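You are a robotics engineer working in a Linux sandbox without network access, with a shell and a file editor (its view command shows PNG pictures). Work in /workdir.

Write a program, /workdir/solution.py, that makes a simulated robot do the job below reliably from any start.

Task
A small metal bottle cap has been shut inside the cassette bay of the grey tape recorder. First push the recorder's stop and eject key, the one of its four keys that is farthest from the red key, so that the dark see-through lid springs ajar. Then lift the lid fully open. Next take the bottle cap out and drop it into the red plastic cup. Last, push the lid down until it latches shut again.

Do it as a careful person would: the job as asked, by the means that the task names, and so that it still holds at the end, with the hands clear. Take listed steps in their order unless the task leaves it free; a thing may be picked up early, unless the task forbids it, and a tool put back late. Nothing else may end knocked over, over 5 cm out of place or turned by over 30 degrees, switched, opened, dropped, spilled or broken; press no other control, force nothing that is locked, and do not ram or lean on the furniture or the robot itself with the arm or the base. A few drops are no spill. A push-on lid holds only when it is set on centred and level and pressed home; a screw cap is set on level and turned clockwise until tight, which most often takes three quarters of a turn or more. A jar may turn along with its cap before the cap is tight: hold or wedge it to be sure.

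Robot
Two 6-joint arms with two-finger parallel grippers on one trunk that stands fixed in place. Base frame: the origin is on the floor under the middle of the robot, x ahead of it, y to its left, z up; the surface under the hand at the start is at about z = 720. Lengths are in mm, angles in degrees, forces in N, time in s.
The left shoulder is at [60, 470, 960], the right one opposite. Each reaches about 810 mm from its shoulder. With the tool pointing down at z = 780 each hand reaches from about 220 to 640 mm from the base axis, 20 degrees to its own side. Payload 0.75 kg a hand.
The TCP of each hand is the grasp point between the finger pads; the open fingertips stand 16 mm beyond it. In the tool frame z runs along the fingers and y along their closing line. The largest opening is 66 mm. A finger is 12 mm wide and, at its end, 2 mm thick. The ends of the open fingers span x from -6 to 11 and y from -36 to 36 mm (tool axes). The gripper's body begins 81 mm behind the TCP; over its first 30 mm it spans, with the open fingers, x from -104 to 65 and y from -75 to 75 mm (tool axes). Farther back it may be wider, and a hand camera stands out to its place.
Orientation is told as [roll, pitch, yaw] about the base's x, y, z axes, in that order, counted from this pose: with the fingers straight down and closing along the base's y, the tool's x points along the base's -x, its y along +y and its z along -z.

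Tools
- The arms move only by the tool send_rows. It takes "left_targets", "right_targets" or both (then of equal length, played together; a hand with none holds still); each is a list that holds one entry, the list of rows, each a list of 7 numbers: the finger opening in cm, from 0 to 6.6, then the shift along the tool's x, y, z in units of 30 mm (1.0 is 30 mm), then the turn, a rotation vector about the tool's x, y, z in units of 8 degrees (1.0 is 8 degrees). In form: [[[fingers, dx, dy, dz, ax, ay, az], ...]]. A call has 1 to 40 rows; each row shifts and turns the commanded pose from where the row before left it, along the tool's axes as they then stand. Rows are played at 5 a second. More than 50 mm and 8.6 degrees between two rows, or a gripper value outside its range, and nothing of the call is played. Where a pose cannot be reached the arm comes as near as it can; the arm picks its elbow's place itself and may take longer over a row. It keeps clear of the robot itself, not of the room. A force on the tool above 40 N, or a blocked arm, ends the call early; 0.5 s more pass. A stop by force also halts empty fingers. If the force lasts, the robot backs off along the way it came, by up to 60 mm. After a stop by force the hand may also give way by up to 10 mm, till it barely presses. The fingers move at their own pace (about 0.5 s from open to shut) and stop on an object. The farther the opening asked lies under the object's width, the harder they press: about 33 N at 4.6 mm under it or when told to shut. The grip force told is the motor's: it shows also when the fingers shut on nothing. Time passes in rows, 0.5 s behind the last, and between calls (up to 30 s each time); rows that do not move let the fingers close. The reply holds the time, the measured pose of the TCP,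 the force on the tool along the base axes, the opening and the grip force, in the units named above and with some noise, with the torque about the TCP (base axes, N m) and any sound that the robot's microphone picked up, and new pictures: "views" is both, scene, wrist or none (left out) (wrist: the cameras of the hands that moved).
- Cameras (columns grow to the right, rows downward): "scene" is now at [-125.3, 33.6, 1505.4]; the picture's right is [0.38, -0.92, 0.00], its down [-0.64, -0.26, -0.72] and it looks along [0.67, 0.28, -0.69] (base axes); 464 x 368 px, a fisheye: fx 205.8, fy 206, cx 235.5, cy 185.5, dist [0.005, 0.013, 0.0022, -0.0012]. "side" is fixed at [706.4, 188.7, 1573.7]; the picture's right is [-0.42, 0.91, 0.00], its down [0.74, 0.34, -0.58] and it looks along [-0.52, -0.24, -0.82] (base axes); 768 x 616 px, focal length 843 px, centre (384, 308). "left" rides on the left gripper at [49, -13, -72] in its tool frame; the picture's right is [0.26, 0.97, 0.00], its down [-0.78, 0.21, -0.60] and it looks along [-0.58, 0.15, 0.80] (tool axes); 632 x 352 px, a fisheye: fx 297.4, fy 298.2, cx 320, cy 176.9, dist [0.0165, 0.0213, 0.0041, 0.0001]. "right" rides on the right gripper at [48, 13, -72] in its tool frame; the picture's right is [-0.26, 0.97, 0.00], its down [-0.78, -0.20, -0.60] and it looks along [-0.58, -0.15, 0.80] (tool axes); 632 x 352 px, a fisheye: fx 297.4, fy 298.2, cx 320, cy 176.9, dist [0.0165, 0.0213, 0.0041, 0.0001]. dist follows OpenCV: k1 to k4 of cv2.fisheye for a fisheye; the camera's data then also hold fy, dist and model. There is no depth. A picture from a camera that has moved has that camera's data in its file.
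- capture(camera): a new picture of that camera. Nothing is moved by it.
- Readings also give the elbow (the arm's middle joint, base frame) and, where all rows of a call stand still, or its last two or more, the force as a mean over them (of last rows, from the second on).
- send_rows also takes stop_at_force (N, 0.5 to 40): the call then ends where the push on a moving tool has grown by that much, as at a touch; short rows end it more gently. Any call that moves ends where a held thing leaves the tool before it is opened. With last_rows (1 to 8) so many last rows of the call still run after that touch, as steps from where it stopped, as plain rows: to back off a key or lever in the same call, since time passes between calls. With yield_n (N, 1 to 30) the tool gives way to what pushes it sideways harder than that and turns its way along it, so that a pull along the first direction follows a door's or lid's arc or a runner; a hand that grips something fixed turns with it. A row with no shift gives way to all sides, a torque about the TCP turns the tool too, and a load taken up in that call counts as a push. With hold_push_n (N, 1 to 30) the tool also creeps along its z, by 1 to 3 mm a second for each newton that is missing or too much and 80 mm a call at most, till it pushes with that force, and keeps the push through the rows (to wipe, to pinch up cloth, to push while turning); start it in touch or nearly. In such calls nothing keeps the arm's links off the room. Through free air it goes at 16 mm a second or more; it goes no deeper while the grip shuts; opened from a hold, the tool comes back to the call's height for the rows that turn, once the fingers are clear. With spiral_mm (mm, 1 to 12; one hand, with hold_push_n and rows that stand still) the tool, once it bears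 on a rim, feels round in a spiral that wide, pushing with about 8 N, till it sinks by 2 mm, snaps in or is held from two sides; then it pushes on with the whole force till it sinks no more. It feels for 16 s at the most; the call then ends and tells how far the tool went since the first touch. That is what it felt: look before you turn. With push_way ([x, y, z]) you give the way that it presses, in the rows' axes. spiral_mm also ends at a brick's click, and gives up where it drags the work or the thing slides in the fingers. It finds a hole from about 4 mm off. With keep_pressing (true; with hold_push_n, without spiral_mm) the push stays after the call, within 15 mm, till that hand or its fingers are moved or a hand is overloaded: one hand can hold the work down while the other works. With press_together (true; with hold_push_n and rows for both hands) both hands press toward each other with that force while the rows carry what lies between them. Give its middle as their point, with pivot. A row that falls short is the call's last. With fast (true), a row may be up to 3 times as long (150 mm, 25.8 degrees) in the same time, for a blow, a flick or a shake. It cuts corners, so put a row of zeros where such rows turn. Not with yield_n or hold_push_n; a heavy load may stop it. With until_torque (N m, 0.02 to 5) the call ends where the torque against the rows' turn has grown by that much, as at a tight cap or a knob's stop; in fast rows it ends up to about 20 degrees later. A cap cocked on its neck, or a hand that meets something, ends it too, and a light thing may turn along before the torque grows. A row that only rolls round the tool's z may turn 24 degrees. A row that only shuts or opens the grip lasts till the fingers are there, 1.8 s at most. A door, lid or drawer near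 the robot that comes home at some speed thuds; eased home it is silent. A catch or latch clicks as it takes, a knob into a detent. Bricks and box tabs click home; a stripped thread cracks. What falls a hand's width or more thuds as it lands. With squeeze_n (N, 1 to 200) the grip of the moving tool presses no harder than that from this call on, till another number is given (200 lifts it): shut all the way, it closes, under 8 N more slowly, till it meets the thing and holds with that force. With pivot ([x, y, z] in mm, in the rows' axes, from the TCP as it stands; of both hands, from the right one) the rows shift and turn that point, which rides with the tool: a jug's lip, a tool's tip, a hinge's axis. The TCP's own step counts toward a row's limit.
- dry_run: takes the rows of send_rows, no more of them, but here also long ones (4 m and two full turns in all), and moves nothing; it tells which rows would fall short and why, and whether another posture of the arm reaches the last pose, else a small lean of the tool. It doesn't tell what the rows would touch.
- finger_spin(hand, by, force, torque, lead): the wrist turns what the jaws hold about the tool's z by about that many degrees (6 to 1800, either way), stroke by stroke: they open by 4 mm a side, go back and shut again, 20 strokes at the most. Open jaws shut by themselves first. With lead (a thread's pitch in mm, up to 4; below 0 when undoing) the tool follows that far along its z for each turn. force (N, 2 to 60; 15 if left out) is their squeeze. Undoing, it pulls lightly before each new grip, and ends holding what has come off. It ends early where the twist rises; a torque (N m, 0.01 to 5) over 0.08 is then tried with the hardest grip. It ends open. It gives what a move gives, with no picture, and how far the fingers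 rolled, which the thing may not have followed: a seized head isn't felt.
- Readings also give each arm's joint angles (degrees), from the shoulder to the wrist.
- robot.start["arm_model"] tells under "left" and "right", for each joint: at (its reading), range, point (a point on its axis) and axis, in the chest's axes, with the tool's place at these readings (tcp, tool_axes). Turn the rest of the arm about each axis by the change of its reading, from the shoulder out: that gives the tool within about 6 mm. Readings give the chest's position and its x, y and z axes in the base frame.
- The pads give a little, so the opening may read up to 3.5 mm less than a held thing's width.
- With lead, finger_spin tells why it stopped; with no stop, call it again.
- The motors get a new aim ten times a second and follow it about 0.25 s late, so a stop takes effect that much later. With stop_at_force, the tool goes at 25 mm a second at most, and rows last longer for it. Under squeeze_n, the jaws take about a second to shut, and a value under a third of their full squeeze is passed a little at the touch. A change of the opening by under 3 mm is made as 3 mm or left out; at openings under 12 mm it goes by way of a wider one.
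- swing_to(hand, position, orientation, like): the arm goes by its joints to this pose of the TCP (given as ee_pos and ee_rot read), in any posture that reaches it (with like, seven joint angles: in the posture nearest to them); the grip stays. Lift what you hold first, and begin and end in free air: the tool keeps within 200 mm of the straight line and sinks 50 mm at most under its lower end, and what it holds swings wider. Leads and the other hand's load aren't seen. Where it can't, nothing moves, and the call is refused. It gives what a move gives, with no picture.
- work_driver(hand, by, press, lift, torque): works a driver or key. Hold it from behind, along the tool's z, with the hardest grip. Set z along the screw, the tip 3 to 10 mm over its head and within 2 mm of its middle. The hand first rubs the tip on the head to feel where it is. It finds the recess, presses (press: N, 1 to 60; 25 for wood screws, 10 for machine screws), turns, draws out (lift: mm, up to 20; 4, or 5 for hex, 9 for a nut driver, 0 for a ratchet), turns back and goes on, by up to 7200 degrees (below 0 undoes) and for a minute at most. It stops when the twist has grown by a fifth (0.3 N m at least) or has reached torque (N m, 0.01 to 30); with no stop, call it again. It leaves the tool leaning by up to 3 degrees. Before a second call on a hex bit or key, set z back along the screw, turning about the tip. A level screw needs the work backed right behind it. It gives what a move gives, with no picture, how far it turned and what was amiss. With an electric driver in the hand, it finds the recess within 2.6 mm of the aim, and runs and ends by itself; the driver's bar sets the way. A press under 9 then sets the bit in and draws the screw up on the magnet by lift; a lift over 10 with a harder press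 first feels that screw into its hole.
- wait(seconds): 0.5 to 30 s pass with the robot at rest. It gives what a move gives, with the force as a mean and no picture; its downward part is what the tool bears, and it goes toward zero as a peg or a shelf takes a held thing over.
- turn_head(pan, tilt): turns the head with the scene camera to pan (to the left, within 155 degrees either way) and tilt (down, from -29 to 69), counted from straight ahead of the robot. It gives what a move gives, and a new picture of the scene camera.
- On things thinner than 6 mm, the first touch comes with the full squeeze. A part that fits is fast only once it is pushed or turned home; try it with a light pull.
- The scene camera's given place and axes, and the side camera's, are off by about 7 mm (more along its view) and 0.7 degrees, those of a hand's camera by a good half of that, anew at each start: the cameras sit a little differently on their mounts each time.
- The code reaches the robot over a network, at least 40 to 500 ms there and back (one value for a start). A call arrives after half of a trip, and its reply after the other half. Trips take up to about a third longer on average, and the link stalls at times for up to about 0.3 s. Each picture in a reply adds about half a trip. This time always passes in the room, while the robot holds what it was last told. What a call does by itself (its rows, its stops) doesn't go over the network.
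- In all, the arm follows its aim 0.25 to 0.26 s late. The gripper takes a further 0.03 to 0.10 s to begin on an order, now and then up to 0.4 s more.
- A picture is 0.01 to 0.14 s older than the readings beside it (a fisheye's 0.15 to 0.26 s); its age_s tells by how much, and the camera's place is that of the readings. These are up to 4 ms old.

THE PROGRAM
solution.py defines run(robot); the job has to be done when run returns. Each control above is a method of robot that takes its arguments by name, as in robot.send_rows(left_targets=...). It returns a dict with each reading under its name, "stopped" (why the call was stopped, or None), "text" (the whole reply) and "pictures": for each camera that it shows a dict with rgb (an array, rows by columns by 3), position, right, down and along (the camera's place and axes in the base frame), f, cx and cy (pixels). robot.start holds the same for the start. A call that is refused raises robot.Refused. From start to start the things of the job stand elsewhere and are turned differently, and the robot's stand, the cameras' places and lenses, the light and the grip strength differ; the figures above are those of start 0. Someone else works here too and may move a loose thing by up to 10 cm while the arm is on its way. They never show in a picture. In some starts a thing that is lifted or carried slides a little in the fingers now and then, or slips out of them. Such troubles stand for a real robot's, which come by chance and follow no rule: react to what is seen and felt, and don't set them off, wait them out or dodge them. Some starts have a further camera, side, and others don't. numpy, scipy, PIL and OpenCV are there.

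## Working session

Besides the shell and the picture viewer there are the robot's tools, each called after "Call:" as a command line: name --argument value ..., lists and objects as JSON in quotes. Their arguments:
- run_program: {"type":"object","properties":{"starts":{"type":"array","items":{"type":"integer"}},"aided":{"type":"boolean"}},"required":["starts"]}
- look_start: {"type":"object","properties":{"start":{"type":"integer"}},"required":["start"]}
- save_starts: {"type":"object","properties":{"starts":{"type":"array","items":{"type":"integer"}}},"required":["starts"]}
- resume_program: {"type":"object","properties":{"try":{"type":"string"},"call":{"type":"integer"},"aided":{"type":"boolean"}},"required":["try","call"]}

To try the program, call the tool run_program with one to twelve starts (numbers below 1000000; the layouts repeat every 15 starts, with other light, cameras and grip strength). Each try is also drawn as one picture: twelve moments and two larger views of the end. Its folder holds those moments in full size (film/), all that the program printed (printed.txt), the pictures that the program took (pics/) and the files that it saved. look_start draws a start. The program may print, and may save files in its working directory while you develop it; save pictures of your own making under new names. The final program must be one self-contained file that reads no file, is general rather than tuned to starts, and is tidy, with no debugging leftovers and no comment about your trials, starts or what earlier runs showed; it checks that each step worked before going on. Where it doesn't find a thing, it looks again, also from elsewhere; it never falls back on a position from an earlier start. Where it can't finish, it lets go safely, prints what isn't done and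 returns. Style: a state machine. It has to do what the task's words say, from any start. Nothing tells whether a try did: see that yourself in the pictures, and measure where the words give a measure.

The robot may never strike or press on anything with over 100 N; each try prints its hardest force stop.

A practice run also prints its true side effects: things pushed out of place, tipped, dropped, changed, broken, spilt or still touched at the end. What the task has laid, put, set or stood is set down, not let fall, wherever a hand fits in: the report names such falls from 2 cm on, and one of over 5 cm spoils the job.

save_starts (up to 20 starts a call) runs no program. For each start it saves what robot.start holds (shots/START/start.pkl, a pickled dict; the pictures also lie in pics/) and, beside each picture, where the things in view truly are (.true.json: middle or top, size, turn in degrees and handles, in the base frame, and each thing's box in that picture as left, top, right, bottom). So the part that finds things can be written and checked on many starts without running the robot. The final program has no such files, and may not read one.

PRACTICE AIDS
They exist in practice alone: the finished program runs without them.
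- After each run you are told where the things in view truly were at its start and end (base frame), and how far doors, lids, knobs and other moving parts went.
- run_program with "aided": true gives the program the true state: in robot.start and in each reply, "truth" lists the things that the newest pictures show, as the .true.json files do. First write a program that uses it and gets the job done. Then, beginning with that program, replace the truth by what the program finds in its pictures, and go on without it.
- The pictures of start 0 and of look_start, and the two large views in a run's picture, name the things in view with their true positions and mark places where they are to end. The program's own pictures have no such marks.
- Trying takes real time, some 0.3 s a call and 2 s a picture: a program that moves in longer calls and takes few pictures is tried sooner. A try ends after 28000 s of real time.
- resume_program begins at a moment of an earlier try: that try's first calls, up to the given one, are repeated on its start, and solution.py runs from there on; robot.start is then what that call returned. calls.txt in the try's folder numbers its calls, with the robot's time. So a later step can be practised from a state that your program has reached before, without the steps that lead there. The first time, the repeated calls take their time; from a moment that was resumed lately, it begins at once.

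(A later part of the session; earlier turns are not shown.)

```bash
cd /workdir && cat src/0_head.py src/a_geom.py src/b_pic.py src/c_fit.py src/d_arm.py
```

```text
import copy
import itertools
from collections import Counter
from dataclasses import dataclass

import cv2
import numpy as np
from scipy.optimize import least_squares
from scipy.spatial.transform import Rotation

UP = np.array([0.0, 0.0, 1.0])
TOOL_DOWN = np.diag([-1.0, 1.0, -1.0])


# ---------------------------------------------------------------- geometry

def turn(vector):
    """Rotation matrix of a rotation vector in degrees."""
    return Rotation.from_rotvec(vector, degrees=True).as_matrix()


def turn_vector(matrix):
    return Rotation.from_matrix(matrix).as_rotvec(degrees=True)


def heading(azimuth):
    return np.array([np.cos(np.radians(azimuth)), np.sin(np.radians(azimuth)), 0.0])


def azimuth_of(vector):
    return np.degrees(np.arctan2(vector[1], vector[0]))


def unit(vectors):
    return vectors / np.maximum(np.linalg.norm(vectors, axis=-1, keepdims=True), 1e-9)


class Pose:
    """A place and three axes; pose(points) maps its own coordinates outward."""

    def __init__(self, place=(0, 0, 0), axes=np.eye(3)):
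        self.place, self.axes = np.array(place, float), np.array(axes, float)

    def __call__(self, points):
        return np.asarray(points, float) @ self.axes.T + self.place

    def __mul__(self, other):
        return Pose(self(other.place), self.axes @ other.axes)

    def inverse(self):
        return Pose(-self.place @ self.axes, self.axes.T)

    def shifted(self, shift):
        return Pose(self.place + shift, self.axes)

    def way_to(self, other, step, turn_step):
        """Evenly spaced poses up to and including the other one."""
        shift, swing = other.place - self.place, turn_vector(self.axes.T @ other.axes)
        count = int(np.ceil(max(np.linalg.norm(shift) / step, np.linalg.norm(swing) / turn_step, 1e-6)))
        return [Pose(self.place + shift * k / count, self.axes @ turn(swing * k / count))
                for k in range(1, count + 1)]


def hand_at(tip, lean=0.0, toward=0.0, yaw=0.0):
    """TCP pose with the fingertips at tip and the fingers leaning toward an azimuth."""
    axes = turn(heading(toward - 90) * lean) @ turn(UP * yaw) @ TOOL_DOWN
    return Pose(np.asarray(tip, float) - 16 * axes[:, 2], axes)


# ---------------------------------------------------------------- pictures

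class Picture:
    """A camera picture with its lens model and its edge maps."""
    DIRECTIONS = 12
    MARGIN = 64
    LENS_FIELD = 1.16

    def __init__(self, data):
        self.rgb = np.asarray(data["rgb"], np.uint8)
        axes = np.array([data["right"], data["down"], data["along"]], float).T
        self.pose = Pose(data["position"], Rotation.from_matrix(axes).as_matrix())
        self.focal = np.array([data["f"], data.get("fy", data["f"])], float)
        self.centre = np.array([data["cx"], data["cy"]], float)
        self.dist = np.array(data["dist"], float) if data.get("model") == "fisheye" else None
        grid = np.stack(np.meshgrid(*map(np.arange, self.rgb.shape[1::-1])), -1)
        self.hidden = np.linalg.norm((grid - self.centre) / self.focal, axis=-1) > self.LENS_FIELD
        self.hidden &= self.dist is not None
        logs = np.log(self.rgb.astype(np.float32) + 25)
        red, green, blue = logs.transpose(2, 0, 1)
        planes = np.dstack([logs.mean(2), 1.5 * (red - blue), 1.5 * green - 0.75 * (red + blue)])
        self.planes = cv2.GaussianBlur(planes, (0, 0), 0.9)
        self.slopes = [cv2.Sobel(self.planes, cv2.CV_32F, 1 - k, k) / 8 for k in (0, 1)]
        self.maps = {}

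    def bend(self, angle):
        square = angle * angle
        k = self.dist
        return 1 + square * (k[0] + square * (k[1] + square * (k[2] + square * k[3])))

    def pixels(self, points):
        """Pixels of points given in the camera's own axes."""
        radius = np.maximum(np.hypot(points[..., 0], points[..., 1]), 1e-9)
        angle = np.arctan2(radius, points[..., 2])
        spread = np.tan(np.minimum(angle, 1.5)) if self.dist is None else angle * self.bend(angle)
        return points[..., :2] * (spread / radius)[..., None] * self.focal + self.centre

    def rays(self, pixels):
        """Unit rays of pixels, in the camera's own axes."""
        flat = (np.asarray(pixels, float) - self.centre) / self.focal
        spread = np.linalg.norm(flat, axis=-1, keepdims=True)
        angle = np.arctan(spread)
        if self.dist is not None:
            for _ in range(10):
                angle = spread / self.bend(angle)
        return np.concatenate([unit(flat) * np.sin(angle), np.cos(angle)], -1)

    def shows(self, pixels, hidden=None):
        hidden = self.hidden if hidden is None else hidden
        height, width = hidden.shape
        column, row = np.moveaxis(np.round(pixels).astype(int), -1, 0)
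        inside = (column > 2) & (column < width - 3) & (row > 2) & (row < height - 3)
        return inside & ~hidden[row.clip(0, height - 1), column.clip(0, width - 1)]

    @staticmethod
    def sample(image, pixels):
        pixels = pixels.astype(np.float32)
        return cv2.remap(image, pixels[..., 0], pixels[..., 1], cv2.INTER_LINEAR)

    @staticmethod
    def edge_strength(slope_x, slope_y, normal_x, normal_y):
        across = np.linalg.norm(slope_x * normal_x + slope_y * normal_y, axis=-1)
        along = np.linalg.norm(slope_x * normal_y - slope_y * normal_x, axis=-1)
        return np.maximum(across - 1.5 * along, 0)

    def edge_map(self, index):
        """Padded map of how much more each place looks like an edge of one direction than its surroundings."""
        if index not in self.maps:
            angle = np.pi * index / self.DIRECTIONS
            edge = self.edge_strength(*self.slopes, np.float32(np.cos(angle)), np.float32(np.sin(angle)))
            edge = cv2.GaussianBlur(edge / (edge + 0.03), (0, 0), 1.3)
            edge = (edge - cv2.blur(edge, (21, 21))) * ~self.hidden
            self.maps[index] = np.pad(edge, self.MARGIN)
        return self.maps[index]

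    def shift_scores(self, pixels, normals, reach):
        """Summed edge evidence for every whole-pixel shift of the given edge points."""
        total = np.zeros((2 * reach + 1,) * 2, np.float32)
        bins = np.round(np.arctan2(normals[:, 1], normals[:, 0]) / np.pi * self.DIRECTIONS).astype(int)
        corners = np.round(pixels).astype(int) + self.MARGIN - reach
        for (column, row), index in zip(corners, bins % self.DIRECTIONS):
            window = self.edge_map(index)[max(row, 0):row + len(total), max(column, 0):column + len(total)]
            if window.shape == total.shape:
                total += window
        return total

    def nearest_edges(self, pixels, normals, spread):
        """Offset along each normal to the likeliest edge, and the weight of that edge."""
        offsets = np.arange(-2.5 * spread - 1, 2.5 * spread + 1.01, 0.25)
        probes = pixels[:, None] + normals[:, None] * offsets[:, None]
        edge = self.edge_strength(*(self.sample(slope, probes) for slope in self.slopes),
                                  normals[:, None, :1], normals[:, None, 1:])
        peak = (edge >= np.roll(edge, 1, 1)) & (edge > np.roll(edge, -1, 1))
        peak[:, [0, -1]] = False
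        weight = peak * edge / (edge + 0.03) * np.exp(-0.5 * (offsets / spread) ** 2)
        return offsets[weight.argmax(1)], weight.max(1)


# ---------------------------------------------------------------- edge fitting

@dataclass
class Fit:
    values: np.ndarray
    covariance: np.ndarray
    seen: int = 0
    quality: float = 0.0
    merit: float = -np.inf


class EdgeFitter:
    """Fits the values of a model to the edges in a picture, given a Gaussian prior.

    The function edges maps values to edge points and their directions, in the camera's axes;
    the function visible tells which of those points the camera can see.
    """

    def __init__(self, picture, edges, guess, covariance, visible=lambda values: True):
        self.picture, self.edges, self.visible = picture, edges, visible
        self.guess, self.covariance = np.array(guess, float), covariance
        self.stiffness = np.linalg.inv(covariance)

    def pixels(self, values):
        return self.picture.pixels(self.edges(values)[0])

    def outline(self, values, clip=True):
        points, directions = self.edges(values)
        pixels = self.picture.pixels(points)
        tangents = unit(self.picture.pixels(points + 0.5 * directions) - pixels)
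        used = self.visible(values) & (self.picture.shows(pixels) if clip else points[:, 2] > 0)
        return used, pixels[used], tangents[used] @ [[0, 1], [-1, 0]]

    def motion(self, values, used):
        """How the used pixels move with each value."""
        base = self.pixels(values)[used]
        return np.stack([(self.pixels(values + step)[used] - base) / 0.01
                         for step in 0.01 * np.eye(len(values))], -1)

    def candidates(self, count, draws):
        """Best values among draws from the prior, each slid over the picture as a whole."""
        used, pixels, normals = self.outline(self.guess)
        if used.sum() < 12:
            return []
        slide = self.motion(self.guess, used).mean(0)
        scatter = slide @ self.covariance @ slide.T
        gain = self.covariance @ slide.T @ np.linalg.inv(scatter)
        reach = int(np.clip(3.5 * np.sqrt(scatter.diagonal().max()), 5, 50))
        shifts = np.stack(np.meshgrid(*[np.arange(-reach, reach + 1)] * 2), -1)
        unlikely = np.einsum("...i,ij,...j", shifts, np.linalg.inv(scatter), shifts)
        steps = np.random.default_rng(0).multivariate_normal(0 * self.guess, self.covariance, draws)
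        steps[0] = 0
        found = []
        for step in steps - steps @ slide.T @ gain.T:
            used, pixels, normals = self.outline(self.guess + step, clip=False)
            scores = self.picture.shift_scores(pixels[::2], normals[::2], reach) - 0.1 * unlikely
            best = np.unravel_index(scores.argmax(), scores.shape)
            found.append((scores[best], self.guess + step + gain @ shifts[best]))
        return [values for _, values in sorted(found, key=lambda item: -item[0])[:count]]

    def refine(self, values):
        values = np.array(values)
        for spread in (4, 3, 3, 2, 2, 1.5, 1.5, 1.2, 1.2):
            used, pixels, normals = self.outline(values)
            if used.sum() < 12:
                return Fit(self.guess, self.covariance)
            offsets, weights = self.picture.nearest_edges(pixels, normals, spread)
            slope = np.einsum("ij,ijk->ik", normals, self.motion(values, used))
            weighted = slope.T * weights * 0.3 / spread ** 2
            covariance = np.linalg.inv(weighted @ slope + self.stiffness)
            values += covariance @ (weighted @ offsets + self.stiffness @ (self.guess - values))
        strain = (values - self.guess) @ self.stiffness @ (values - self.guess)
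        return Fit(values, covariance, used.sum(), weights.mean(), (weights - 0.2).sum() - 0.4 * strain)

    def solve(self, count=6, draws=60):
        fits = [self.refine(values) for values in [self.guess] + self.candidates(count, draws)]
        return max(fits, key=lambda fit: fit.merit)


def line_points(lines, spacing):
    """Points along straight lines, and the direction at each."""
    points, directions = [], []
    for start, end in np.array(lines, float):
        count = max(2, int(np.linalg.norm(end - start) / spacing))
        points.append(start + (end - start) * np.linspace(0, 1, count + 2)[1:-1, None])
        directions.append(np.tile(unit(end - start), (count, 1)))
    return np.vstack(points), np.vstack(directions)


def box_lines(low, high):
    """The edges of a box that are long enough to be seen."""
    corners = np.unique([[(low, high)[k >> axis & 1][axis] for axis in range(3)] for k in range(8)], axis=0)
    return [(a, b) for a, b in itertools.combinations(corners, 2)
            if np.count_nonzero(a - b) == 1 and np.abs(a - b).sum() > 12]


def box_hides(low, high, points, eye):
    way = eye - points + 1e-9
    near, far = (np.add(low, 0.3) - points) / way, (np.subtract(high, 0.3) - points) / way
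    enter, leave = np.minimum(near, far).max(1), np.maximum(near, far).min(1)
    return (enter < leave) & (leave > 0) & (enter < 1)


# ---------------------------------------------------------------- shapes

class Fingers:
    """The fingers in the tool's axes, with the middle of their tips at x = 0."""
    CAMERA_SHIFT = np.array([-4.7, 0.0, 0.0])
    LINES = [((-4.8, -0.4, 15.8), (-20.6, 3.7, -30)), ((-4.8, -0.4, 15.8), (4.8, -0.4, 16)),
             ((4.8, 0.9, 16), (10, 12, -10))]
    PARTS = [[(-5, -0.5, 16), (5, -0.5, 16), (5, 1, 16), (-28, 4, -50), (-21, 20.5, -30), (14, 4, -30), (14, 20.5, -30)],
             [(13, 3, -28), (13, 21, -28), (23, 4, -41), (23, 23, -41), (24, 4, -52), (24, 23, -52),
              (-33, 4, -58), (-33, 23, -58), (-25, 4, -75), (15, 4, -75), (15, 23, -75)]]
    HELD = [(-16, -8, 10), (-16, 8, 10), (0, -17, 14), (0, 17, 14), (18, -9, 20), (18, 9, 20)]
    BODY = [((-25, -76, -99), (15, 76, -73)), ((41, -26, -93), (64, 26, -70)), ((-112, -26, -125), (-62, 26, -88)),
            ((-35, -35, -230), (35, 35, -99))]

    @staticmethod
    def opened(points, opening, side):
        return (np.asarray(points, float) + [0, opening / 2, 0]) * [1, side, 1]

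    @classmethod
    def tips(cls, opening):
        return np.vstack([cls.opened(cls.PARTS[0][:3], opening, side) for side in (-1, 1)])

    @classmethod
    def edges(cls, opening):
        return line_points(np.vstack([cls.opened(cls.LINES, opening, side) for side in (-1, 1)]), 1.5)

    @classmethod
    def mask(cls, picture, mount, opening, holding):
        """The part of a picture that the fingers and what they hold cover."""
        mask = np.zeros(picture.hidden.shape, np.uint8)
        parts = [cls.opened(part, opening, side) for part in cls.PARTS for side in (-1, 1)]
        for part in parts + [cls.HELD] * holding:
            points = line_points(list(itertools.combinations(part, 2)), 2)[0]
            pixels = picture.pixels(mount.inverse()(points)).astype(np.int32)
            cv2.fillConvexPoly(mask, cv2.convexHull(pixels), 1)
        return cv2.dilate(mask, cv2.getStructuringElement(cv2.MORPH_ELLIPSE, (15, 15))) > 0


class Recorder:
    """The recorder about the middle of its top: x toward the keys, y from the red key to the eject key."""
    HEIGHT = 52.0
    CASE = (-124.5, -74.5, -16.7), (124.5, 74.5, 0)
    KEYS = [((79, y - 11.4, 0), (105.5, y + 11.4, 9)) for y in (-51, -17, 17, 51)]
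    DISPLAY = (-58.8, 8, 0), (-42.2, 63.7, 0)
    BAY = (-22, -63.5, 0), (58.5, 63.5, 0)
    PLATE = (0, -70.4, -0.5), (84.5, 70.4, 1.5)
    TAB = (81, -19.6, 1.5), (87.5, 19.6, 14)
    RED_KEY = np.array([92.0, -51.0, 9.0])
    EJECT_KEY = np.array([92.0, 51.0, 9.0])
    BAY_FLOOR = -18.0
    SOLIDS = [((-124.5, -74.5, -52), (124.5, 74.5, -22)),
              ((58.5, -74.5, -52), (124.5, 74.5, 0)), ((52, -63.5, -52), (60, 63.5, -8)),
              ((-124.5, -74.5, -52), (-22, 74.5, 0)), ((-24, -63.5, -52), (-16, 63.5, -13)),
              ((-24, 63.5, -52), (60, 74.5, 0)), ((-24, -74.5, -52), (60, -63.5, 0)),
              *(((x, y, -52), (x + 17, y + 13, -5)) for x in (-23, 42) for y in (-64.5, 51.5)),
              ((12.8, 18.8, -30), (17.2, 23.2, -8)), ((12.8, -23.2, -30), (17.2, -18.8, -8))]

    def __init__(self):
        def outline(boxes, spacing):
            return line_points([line for box in boxes for line in box_lines(*box)], spacing)
        self.body = [outline([self.CASE], 5), outline(self.KEYS, 3.5), outline([self.DISPLAY], 4),
                     outline([self.BAY], 4)]
        self.lid = [outline([self.PLATE], 6), outline([self.TAB], 3.5)]
        parts = [len(points) for points, _ in self.body + self.lid]
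        self.in_bay = np.repeat([False, False, False, True, False, False], parts)
        self.on_lid = np.repeat([False, False, False, False, True, True], parts)
        self.points, self.directions = (np.vstack(column) for column in zip(*self.body + self.lid))

    @staticmethod
    def lid_pose(angle):
        return Pose([-20, 0, 2], turn([0, -angle, 0]))

    def edges(self, angle):
        lid, moves = self.lid_pose(angle), self.on_lid[:, None]
        return (np.where(moves, lid(self.points), self.points),
                np.where(moves, self.directions @ lid.axes.T, self.directions))

    def visible(self, angle, eye):
        points, to_lid = self.edges(angle)[0], self.lid_pose(angle).inverse()
        hidden = [box_hides(*box, points, eye) for box in [self.CASE] + self.KEYS]
        hidden += [box_hides(*box, to_lid(points), to_lid(eye)) for box in (self.PLATE, self.TAB)]
        return ~np.any(hidden, 0) & ~(self.in_bay & (angle < 45))


# ---------------------------------------------------------------- the arm

class OutOfReach(Exception):
    pass


class Arm:
    """Moves one hand through poses as the motors read them, leading each joint by its friction."""
    JOINTS = [0, 1, 3, 4, 5, 6]
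    EASY_ELBOW = 52.0

    def __init__(self, robot, side):
        self.robot, self.side, self.reply = robot, side, robot.start
        model, chest = robot.start["arm_model"][side], np.array(robot.start["chest position"])
        self.zero = np.array(model["at"])[self.JOINTS]
        self.limits = np.array(model["range"])[self.JOINTS]
        self.limits[2, 0] += 14
        self.pivots = np.array(model["point"])[self.JOINTS] + chest
        self.joint_axes = unit(np.array(model["axis"])[self.JOINTS])
        self.tool = Pose(model["tcp"] + chest, Rotation.from_matrix(np.transpose(model["tool_axes"])).as_matrix())
        self.shoulder = self.pivots[1]
        self.span = np.linalg.norm(np.diff(self.pivots[[1, 2, 4]], axis=0), axis=1).sum()
        self.camera = self.pose.inverse() * Picture(robot.start["pictures"][side]).pose
        self.mirror = np.array([1, 1 if side == "right" else -1, 1])
        self.command, self.opening = self.pose, 66.0
        self.sense, self.bias = np.zeros(6), np.zeros(6)
        self.heard = ""

    def read(self, name):
        return self.reply[f"{self.side}_{name}"]

    @property
    def pose(self):
        axes = Rotation.from_euler("xyz", self.read("ee_rot"), degrees=True).as_matrix() @ TOOL_DOWN
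        return Pose(self.read("ee_pos"), axes)

    @property
    def width(self):
        return self.read("gripper_width")

    @property
    def holding(self):
        return self.opening == 0 and self.width > 15 and "left the tool" not in str(self.reply.get("stopped"))

    @property
    def angles(self):
        angles = np.array(self.read("joint angles"))[self.JOINTS]
        return self.solve(self.pose, angles, margin=-np.inf)

    def forward(self, angles):
        """Tool pose and Jacobian (per degree) at the given joint angles."""
        link, pivots, axes = Pose(), [], []
        for pivot, axis, swing in zip(self.pivots, self.joint_axes, turn(self.joint_axes * (angles - self.zero)[:, None])):
            pivots.append(link(pivot))
            axes.append(link.axes @ axis)
            link = link * Pose(pivot - swing @ pivot, swing)
        tool = link * self.tool
        return tool, np.vstack([np.radians(np.cross(axes, tool.place - pivots)).T, np.transpose(axes)])

    def solve(self, pose, angles=None, margin=1.0):
        """Joint angles of a pose that stay a margin within their limits."""
        if angles is None:
            waist = azimuth_of(pose([0, 0, -200]) - self.shoulder)
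            spin = (waist - azimuth_of(pose.axes[:, 1]) + 270) % 360 - 180
            angles = [waist * self.mirror[1], 35, 70, 0, 70, spin * self.mirror[1]]
        angles = np.array(angles, float)
        for _ in range(40):
            tool, jacobian = self.forward(angles)
            miss = np.r_[pose.place - tool.place, turn_vector(pose.axes @ tool.axes.T)]
            if np.abs(miss).max() < 0.02:
                break
            step = np.linalg.solve(jacobian.T @ jacobian + 1e-3 * np.eye(6), jacobian.T @ miss)
            angles += step * min(1, 12 / np.abs(step).max())
        spare = np.minimum(angles - self.limits[:, 0], self.limits[:, 1] - angles).min()
        if (spare if np.abs(miss).max() < 0.5 else -180) < margin:
            raise OutOfReach
        return angles

    def toward(self, place):
        return azimuth_of(place - self.shoulder)

    def elbow(self, *poses):
        """The least bend of the elbow at these poses; zero if one is out of reach."""
        if any(np.linalg.norm(pose([0, 0, -200]) - self.shoulder) > self.span for pose in poses):
            return 0
        try:
            return min(self.solve(pose, margin=4)[2] for pose in poses)
        except OutOfReach:
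            return 0

    def lead(self, angles):
        """How far each joint must be told to go beyond its aim, against sag and friction."""
        stretch = np.linalg.norm((self.forward(angles)[0]([0, 0, -200]) - self.shoulder)[:2])
        sag = np.array([0, -stretch / 315, -0.2, 0.1, 0, 0])
        friction = np.array([0.15, stretch / 415, 0.38, 0.15, 0.28, 0.2])
        return sag + self.bias + self.sense * friction

    def send(self, poses, hold=0, **options):
        rows = []
        for pose in poses:
            for part in self.command.way_to(pose, 45, 8):
                step = self.command.inverse() * part
                rows.append([*step.place / 30, *turn_vector(step.axes) / 8])
                self.command = part
        rows = [[self.opening / 10] + [float(value) for value in row] for row in rows + [[0] * 6] * hold]
        self.heard = ""
        for first in range(0, len(rows), 40):
            self.reply = self.robot.send_rows(**{f"{self.side}_targets": [rows[first:first + 40]]}, **options)
            self.heard += str(self.reply.get("heard") or "")
            if self.reply["stopped"] or any("out of reach" in key for key in self.reply):
                self.command = self.forward(self.angles + self.lead(self.angles))[0]
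                return False
        return True

    def follow(self, path, free=True, hold=1):
        """Go through joint angles; in free air, learn from where the arm comes to rest."""
        last, poses = self.angles, []
        for angles in path:
            moved = np.abs(angles - last) > 0.08
            self.sense = np.where(moved, np.sign(angles - last), self.sense)
            last = np.where(moved, angles, last)
            poses.append(self.forward(angles + self.lead(angles))[0])
        done = self.send(poses, hold)
        if done and free:
            self.bias = np.clip(self.bias + 0.6 * (path[-1] - self.angles), -0.6, 0.6)
        return done

    def move(self, *poses, step=20.0, free=True, hold=1):
        """Go in straight lines, step mm to a row."""
        last, path = self.pose, [self.angles]
        for pose in poses:
            for part in last.way_to(pose, step, min(6.0, step / 2)):
                path.append(self.solve(part, path[-1]))
            last = pose
        return self.follow(path[1:], free, hold)

    def joint_path(self, *poses):
        """Joint angles that run evenly from pose to pose, for long ways and turns."""
        path = [self.angles]
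        for last, pose in zip((self.pose,) + poses, poses):
            end = self.solve(pose)
            count = max(np.abs(end - path[-1]).max() / 6, np.linalg.norm(pose.place - last.place) / 25, 1)
            path.extend(np.linspace(path[-1], end, int(count) + 1)[1:])
        return path[1:]

    def swing(self, pose):
        """Go to a pose that is given outright, so that the commanded pose is known exactly."""
        like = np.insert(self.solve(pose, margin=-np.inf), 2, 0)
        orientation = Rotation.from_matrix(pose.axes @ TOOL_DOWN).as_euler("xyz", degrees=True)
        self.reply = self.robot.swing_to(hand=self.side, position=pose.place.tolist(),
                                         orientation=orientation.tolist(), like=like.tolist())
        self.command = self.pose if self.reply["stopped"] else pose

    def grip(self, opening, squeeze=None):
        self.opening = opening
        self.send([], hold=7 if squeeze else 4, **({"squeeze_n": squeeze} if squeeze else {}))
```

```bash
cd /workdir && cat src/e_world.py
```

```text
# ---------------------------------------------------------------- what is known of the scene

def circle(radius, height, count=48):
    angles = np.linspace(0, 2 * np.pi, count, endpoint=False)
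    return np.c_[radius * np.cos(angles), radius * np.sin(angles), np.full(count, height)]


def redness(rgb):
    red, green, blue = np.moveaxis(rgb.astype(np.float32), -1, 0)
    return (red - green - 0.5 * np.abs(green - blue)) / (red + green + blue + 30)


def greenness(rgb):
    red, green, blue = np.moveaxis(rgb.astype(np.float32), -1, 0)
    return (green - np.maximum(red, blue)) / (red + green + blue + 20)


def yellowness(rgb):
    red, green, blue = np.moveaxis(rgb.astype(np.float32), -1, 0)
    return (np.minimum(red, green) - blue) / 255


def coolness(rgb):
    red, green, blue = np.moveaxis(np.log(rgb.astype(np.float32) + 25), -1, 0)
    return np.minimum((green + blue) / 2 - red, green - np.median(green) + 0.3)


def paleness(rgb):
    return rgb.min(-1) / 255


@dataclass
class Round:
    """A round thing that stands upright within some tilt, and whose colour lies above one of the thresholds."""
    foot_radius: float
    top_radius: float
    height: float
    tilt: float
    colour: object
    thresholds: tuple

    @property
    def hull(self):
        return np.vstack([circle(self.foot_radius, 0), circle(self.top_radius, self.height)])


CUP = Round(27.5, 36.5, 100, 0.2, redness, (0.16, 0.11, 0.24))
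CAP = Round(15.5, 13.4, 6, 4, greenness, (0.10, 0.06))
UPTURNED_CAP_ON_WOOD = Round(13.4, 15.5, 6, 4, coolness, np.arange(-0.27, 0.02, 0.04))
UPTURNED_CAP = Round(13.4, 15.5, 6, 4, paleness, np.arange(0.2, 0.96, 0.06))
CAP_LINER = Round(12.5, 12.5, 1, 4, paleness, np.arange(0.5, 0.96, 0.06))
CAP_LOOKS = CAP, UPTURNED_CAP_ON_WOOD, UPTURNED_CAP, CAP_LINER
CAP_RIM = 15.7
BOTTLE_LID = Round(15.5, 15.5, 13, 0.2, yellowness, (0.3, 0.22, 0.15))
BOTTLE_RADIUS, BOTTLE_HEIGHT = 32.0, 216.0
CLUTTER_HEIGHT = 30.0


class World:
    """Kalman estimate of the recorder, its lid and the error in the hand's readings."""
    PLACE, YAW, LID, SHIFT, TILT = slice(0, 3), 3, 4, slice(5, 8), slice(8, 11)
    TABLE = 720.0

    def __init__(self, robot, arm):
        self.robot, self.recorder = robot, Recorder()
        self.values = np.zeros(11)
        self.values[2] = self.TABLE + Recorder.HEIGHT
        self.covariance = np.diag(np.array([20, 20, 4, 6, 1, 6, 6, 6, 3, 3, 3.0]) ** 2)
        self.cup = self.bottle = self.picture = None
        self.use(arm)

    def use(self, arm):
        """See through this arm's camera from now on; nothing is known yet of its error."""
        self.arm, self.told, self.told_mount = arm, arm.pose, arm.camera
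        self.mount = self.told_mount.shifted(Fingers.CAMERA_SHIFT)
        self.expect(range(5, 11), 0, [6, 6, 6, 3, 3, 3])

    @property
    def table(self):
        return self.values[2] - Recorder.HEIGHT

    @property
    def lid(self):
        return self.values[self.LID]

    def with_lid(self, angle):
        """The same world as it would be with the lid at another angle."""
        world = copy.copy(self)
        world.values = self.values.copy()
        world.values[self.LID] = angle
        return world

    def frame(self, values=None):
        values = self.values if values is None else values
        return Pose(values[self.PLACE], turn(UP * values[self.YAW]))

    def true_pose(self, told, values=None):
        values = self.values if values is None else values
        return Pose(told.place + values[self.SHIFT], turn(values[self.TILT]) @ told.axes)

    def told_pose(self, true):
        return Pose(true.place - self.values[self.SHIFT], turn(-self.values[self.TILT]) @ true.axes)

    def hand(self):
        return self.true_pose(self.arm.pose)

    def camera(self, values=None):
        return self.true_pose(self.told, values) * self.mount

    def loosen(self, index, spread):
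        self.covariance[index, index] += np.square(spread)

    def expect(self, index, value, spread):
        """Forget what was known of some values, and take this instead."""
        self.covariance[index, :] = self.covariance[:, index] = 0
        self.values[index], self.covariance[index, index] = value, np.square(spread)

    def capture(self, mask=True):
        """Take a wrist picture; the hand's error may have drifted with the way gone since the last one."""
        self.picture = Picture(self.robot.capture(camera=self.arm.side)["pictures"][self.arm.side])
        if mask:
            self.picture.hidden |= Fingers.mask(self.picture, self.mount, self.arm.width, self.arm.holding)
        told = self.picture.pose * self.told_mount.inverse()
        gone = self.told.inverse() * told
        way = min(np.linalg.norm(gone.place) + 2 * np.linalg.norm(turn_vector(gone.axes)), 300)
        self.loosen([5, 6, 7], 1.2 + way / 90)
        self.loosen([8, 9, 10], 0.4 + way / 200)
        self.loosen([0, 1, 3], 0.3)
        self.told = told

    def calibrate(self):
        """Find how the camera sits on the hand from the edges of the open fingers."""
        self.capture(mask=False)
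        points, directions = Fingers.edges(self.arm.width)
        nominal = self.told_mount.shifted(Fingers.CAMERA_SHIFT)

        def mount(values):
            return Pose(nominal.place + values[:3], turn(values[3:]) @ nominal.axes)

        def edges(values):
            view = mount(values).inverse()
            return view(points), directions @ view.axes.T

        fit = EdgeFitter(self.picture, edges, np.zeros(6), np.diag([16, 16, 16, 0.16, 0.16, 0.16])).solve()
        if fit.quality > 0.62:
            self.mount = mount(fit.values)
        return fit.quality > 0.62

    def fitter(self, values, covariance):
        def edges(values):
            points, directions = self.recorder.edges(values[self.LID])
            view = self.camera(values).inverse() * self.frame(values)
            return view(points), directions @ view.axes.T

        def visible(values):
            return self.recorder.visible(values[self.LID], self.frame(values).inverse()(self.camera(values).place))

        return EdgeFitter(self.picture, edges, values, covariance, visible)

    def believable(self, fit):
        """Enough edges match, and the red key, if in view, is the reddest of the keys."""
        if fit.seen < 30 or fit.quality < 0.42:
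            return False
        view = self.camera(fit.values).inverse() * self.frame(fit.values)
        reds = []
        for low, high in Recorder.KEYS:
            pixels = self.picture.pixels(view(np.random.default_rng(0).uniform(low, high, (200, 3))))
            pixels = pixels[self.picture.shows(pixels)]
            colours = self.picture.sample(self.picture.rgb, pixels[None])[0] if len(pixels) > 120 else None
            reds.append(np.nan if colours is None else np.percentile(redness(colours), 85))
        return not (reds[0] < 0.02 or any(red > 0.08 for red in reds[1:]))

    def adopt(self, fit):
        if not self.believable(fit):
            return False
        self.values, self.covariance = fit.values, fit.covariance
        return True

    def track(self):
        """Update from the latest picture; False if the recorder is not seen where it was."""
        return self.adopt(self.fitter(self.values, self.covariance).solve())

    def track_lid(self, angles, spread):
        """Update from the latest picture, trying the lid at several angles."""
        fits = []
        for angle in angles:
            self.expect(self.LID, angle, spread)
            fits.append(self.fitter(self.values, self.covariance).solve(3))
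        return self.adopt(max(fits, key=lambda fit: fit.merit))

    def from_above(self, middle, reach, scale):
        """The latest picture as seen from straight above, true to scale at the height of the middle."""
        grid = np.stack(np.meshgrid(*[np.arange(-reach, reach + 1) * scale] * 2), -1)
        points = middle + np.dstack([grid, np.zeros(grid.shape[:2])])
        pixels = self.picture.pixels(self.camera().inverse()(points))
        smooth = cv2.GaussianBlur(self.picture.rgb, (0, 0), 0.8)
        plan = Picture({"rgb": self.picture.sample(smooth, pixels), "position": middle, "f": 1, "cx": 0, "cy": 0,
                        "right": [1, 0, 0], "down": [0, 1, 0], "along": [0, 0, 1]})
        plan.hidden = cv2.dilate(np.uint8(~self.picture.shows(pixels)), np.ones((5, 5))) > 0
        return plan

    def search(self, reach=130, scale=2.5):
        """Look for the recorder anywhere in the latest picture, turned any way."""
        self.expect([2, 5, 6, 7], [self.TABLE + Recorder.HEIGHT, 0, 0, 0], 6)
        camera = self.camera()
        ray = camera.axes @ self.picture.rays(self.picture.centre * [1, 0.6])
        middle = camera.place + ray * (self.values[2] - camera.place[2]) / ray[2]
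        plan = self.from_above(middle, reach, scale)
        points, directions = self.recorder.edges(self.lid)
        flat = (self.recorder.visible(self.lid, np.array([100, 0, 1e4])) & (np.abs(points[:, 2] - 4) < 6)
                & (np.abs(directions[:, 2]) < 0.5))
        hints = []
        for yaw in range(-180, 180, 5):
            spin = turn(UP * yaw)[:2].T
            scores = plan.shift_scores(points[flat] @ spin / scale + reach,
                                       np.cross(directions[flat], UP) @ spin, reach)
            row, column = np.unravel_index(scores.argmax(), scores.shape)
            hints.append((scores.max(), *middle[:2] + (np.array([column, row]) - reach) * scale, yaw))
        fits = []
        for _, *hint in sorted(hints, reverse=True)[:6]:
            self.expect([0, 1, self.YAW], hint, [8, 8, 3])
            fits.append(self.fitter(self.values, self.covariance).solve(3))
        fits = [fit for fit in fits if fit.seen > 150 and self.believable(fit)]
        return bool(fits) and self.adopt(max(fits, key=lambda fit: fit.merit))

    def region(self, points):
        """The part of the latest picture that the hull of these points covers and the fingers leave free."""
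        outline = cv2.convexHull(np.int32(np.round(self.picture.pixels(self.camera().inverse()(points)))))
        return (cv2.fillConvexPoly(np.zeros(self.picture.hidden.shape, np.uint8), outline, 1) > 0) & ~self.picture.hidden

    def blobs(self, thing, allowed, together):
        """Outlines of the patches of the thing's colour, and if asked of all of them together."""
        colour = thing.colour(cv2.GaussianBlur(self.picture.rgb, (0, 0), 0.8))
        for threshold in thing.thresholds:
            mask = cv2.morphologyEx(np.uint8((colour > threshold) & allowed), cv2.MORPH_CLOSE, np.ones((5, 5)))
            contours = cv2.findContours(mask, cv2.RETR_LIST, cv2.CHAIN_APPROX_NONE)[0]
            contours = [contour for contour in contours if cv2.contourArea(contour, oriented=True) < -60]
            yield from (contour[:, 0].astype(float) for contour in contours)
            if together and len(contours) > 1:
                yield np.vstack(contours)[:, 0].astype(float)

    def fit_round(self, thing, normals, extent, guess, spread):
        """Foot and outline of a thing that reaches this far along each normal in the picture; one edge may lie higher."""
        view, hull = self.camera().inverse(), thing.hull - UP * thing.height / 2

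        def outline(values):
            return self.picture.pixels(view(hull @ turn([*values[3:], 0]).T + values[:3] + UP * thing.height / 2))

        def misfit(values):
            level = guess[2] + thing.foot_radius * np.sin(np.radians(np.hypot(*values[3:])))
            return np.r_[((outline(values) @ normals.T).max(0) - extent) / 2, (values[2] - level) / spread,
                         values[3:] / thing.tilt]

        fit = least_squares(misfit, [*guess, 0, 0], loss="soft_l1", max_nfev=30)
        likely = abs(fit.fun[-3]) < 3 and np.hypot(*fit.fun[-2:]) < 7
        return fit.x[:3], outline(fit.x), 2 * np.percentile(np.abs(fit.fun[:-3]), 80) if likely else np.inf

    def find_round(self, thing, level, spread, near=None):
        """Feet of all blobs in the latest picture that have the thing's shape and size, the best first."""
        picture, camera, hull = self.picture, self.camera(), thing.hull
        normals, found = circle(1, 0, 36)[:, :2], []
        allowed = ~picture.hidden if near is None else self.region(hull * [1.8, 1.8, 1] + near)
        free = cv2.erode(np.uint8(np.pad(allowed, 1)), np.ones((7, 7)))[1:-1, 1:-1] > 0
        for pixels in self.blobs(thing, allowed, near is not None):
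            extremes = pixels[(pixels @ normals.T).argmax(0)]
            clear = free[tuple(extremes[:, ::-1].astype(int).T)]
            ray = camera.axes @ picture.rays(extremes.mean(0))
            if clear.sum() < (22 if near is None else 10) or ray[2] > -0.2:
                continue
            guess = camera.place + ray * (level + thing.height / 2 - camera.place[2]) / ray[2] - UP * thing.height / 2
            size = np.ptp(picture.pixels(camera.inverse()(hull + guess)), axis=0).mean()
            if not (0.75 if near is None else 0.5) < np.ptp(pixels, axis=0).mean() / size < 1.4:
                continue
            extent = (extremes * normals).sum(1) - 0.3
            foot, outline, error = self.fit_round(thing, normals[clear], extent[clear], guess, spread)
            error /= 0.6 + 0.03 * size
            share = cv2.contourArea(np.float32(pixels)) / cv2.contourArea(cv2.convexHull(np.float32(outline)))
            if error < 1 and (near is not None or share > 0.7):
                found.append((error + 10 / clear.sum(), foot))
        return [foot for _, foot in sorted(found, key=lambda item: item[0])]

    def support(self, place):
        """Height of what a small thing would lie on at this place."""
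        local = self.frame().inverse()(place)[:2]
        for (low, high), depth in ((Recorder.BAY, -Recorder.BAY_FLOOR), (Recorder.CASE, 0)):
            if np.all((local > np.add(low[:2], -2)) & (local < np.add(high[:2], 2))):
                return self.values[2] - depth
        return self.table

    def in_bay(self, foot):
        return self.table < self.support(foot) < self.values[2]

    def stands_out(self, foot):
        """Whether a cap-sized patch at this place differs in colour from what lies on nearly all sides of it."""
        picture, view = self.picture, self.camera().inverse()
        inner, outer = (picture.sample(picture.planes, picture.pixels(view(foot + circle(radius, 3)))[None])[0]
                        for radius in (7, 23))
        return np.percentile(np.linalg.norm(outer - np.median(inner, axis=0), axis=1), 20) > 0.18

    def find_caps(self):
        """Feet of what looks like a bottle cap in the bay, on the recorder or on the table, the likeliest first."""
        levels, found = self.values[2] + np.array([Recorder.BAY_FLOOR, 0, -Recorder.HEIGHT]), []
        for look, level in itertools.product(CAP_LOOKS, levels):
            for foot in self.find_round(look, level, 3):
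                foot[2] = level
                steep = unit(self.camera().place - foot)[2] > 0.5
                if (steep and abs(self.support(foot) - level) < 1 and self.stands_out(foot)
                        and all(np.linalg.norm(foot - other) > 15 for other in found)):
                    found.append(foot)
        return found

    def find_rim(self, foot, spread):
        """The foot of an upturned cap near this place, by the edge of its rim, as a list of one or none."""
        view, rim = self.camera().inverse(), circle(CAP_RIM, CAP.height, 96)

        def edges(values):
            rise = CAP_RIM * np.sin(np.radians(np.hypot(*values[3:])))
            pose = view * Pose(values[:3] + UP * rise, turn([*values[3:], 0]))
            return pose(rim), unit(np.cross(UP, rim)) @ pose.axes.T

        fit = EdgeFitter(self.picture, edges, [*foot, 0, 0], np.diag(np.square([5, 5, spread, 16, 16]))).solve(8, 200)
        return [fit.values[:3]] if fit.quality > 0.5 and fit.seen > 40 else []

    def find_cap_again(self, foot, reach, level=None):
        """The cap's foot from the latest picture, within reach of where it was; None if it is not there."""
        height = np.zeros(len(self.values))
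        height[[2, 7]] = 1, -1
        spread = 1.5 + np.sqrt(height @ self.covariance @ height) if level is None else 1
        level = self.support(foot) if level is None else level
        feet = self.find_round(CAP, level, spread, near=foot) or self.find_rim([*foot[:2], level], spread)
        return next((found for found in feet if np.linalg.norm(found - foot) < reach), None)

    def sight(self):
        """A function that tells what share of some points the camera would show from a pose of the hand."""
        covered = Fingers.mask(self.picture, self.mount, self.arm.width, self.arm.holding)

        def share(hand, points):
            return self.picture.shows(self.picture.pixels((hand * self.mount).inverse()(points)), covered).mean()

        return share

    def clutter(self, foot):
        """A function that tells how far points lie from the black and the white things around a cap on the table."""
        if self.support(foot) > self.table:
            return lambda points: np.inf
        picture, view = self.picture, self.camera().inverse()
        smooth, cap = cv2.GaussianBlur(picture.rgb, (0, 0), 1), self.region(foot + CAP.hull * 1.3)
        ground = np.percentile(smooth.max(-1)[self.region(foot + circle(45, 0)) & ~cap], 65)
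        odd = (smooth.max(-1) < 0.4 * ground) | (smooth.min(-1) > max(1.3 * ground, 170))
        odd = cv2.morphologyEx(np.uint8(odd & ~cap & ~picture.hidden), cv2.MORPH_OPEN, np.ones((3, 3)))
        distance = cv2.distanceTransform(1 - odd, cv2.DIST_L2, 3) - cv2.distanceTransform(odd, cv2.DIST_L2, 3)

        def gap(points):
            points = view(points[points[:, 2] < foot[2] + CLUTTER_HEIGHT])
            pixels = picture.pixels(points)
            gaps = picture.sample(distance, pixels[None])[0] * np.linalg.norm(points, axis=1) / picture.focal[0]
            return gaps[picture.shows(pixels)].min(initial=np.inf)

        return gap

    def note_bottle(self):
        for foot in self.find_round(BOTTLE_LID, self.table + BOTTLE_HEIGHT - BOTTLE_LID.height, 3)[:1]:
            self.bottle = np.r_[foot[:2], self.table]

    def note_cup(self):
        """Update the cup's place from the latest picture; False if it is not seen."""
        feet = [] if self.cup is None else self.find_round(CUP, self.table, 6, near=self.cup)
        feet = feet or self.find_round(CUP, self.table, 15)
        self.cup = np.r_[feet[0][:2], self.table] if feet else None
        return bool(feet)

    def cup_evenness(self):
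        """How evenly red the cup's floor is: near 1 when it is bare, far less when something lies on it."""
        floor = self.region(self.cup + circle(CUP.foot_radius - 6, 8))
        floor &= self.region(self.cup + circle(CUP.top_radius - 5, CUP.height))
        if floor.sum() < 100:
            return 1.0
        least, most = np.percentile(redness(cv2.GaussianBlur(self.picture.rgb, (0, 0), 1.2))[floor], [3, 90])
        return least / most
```

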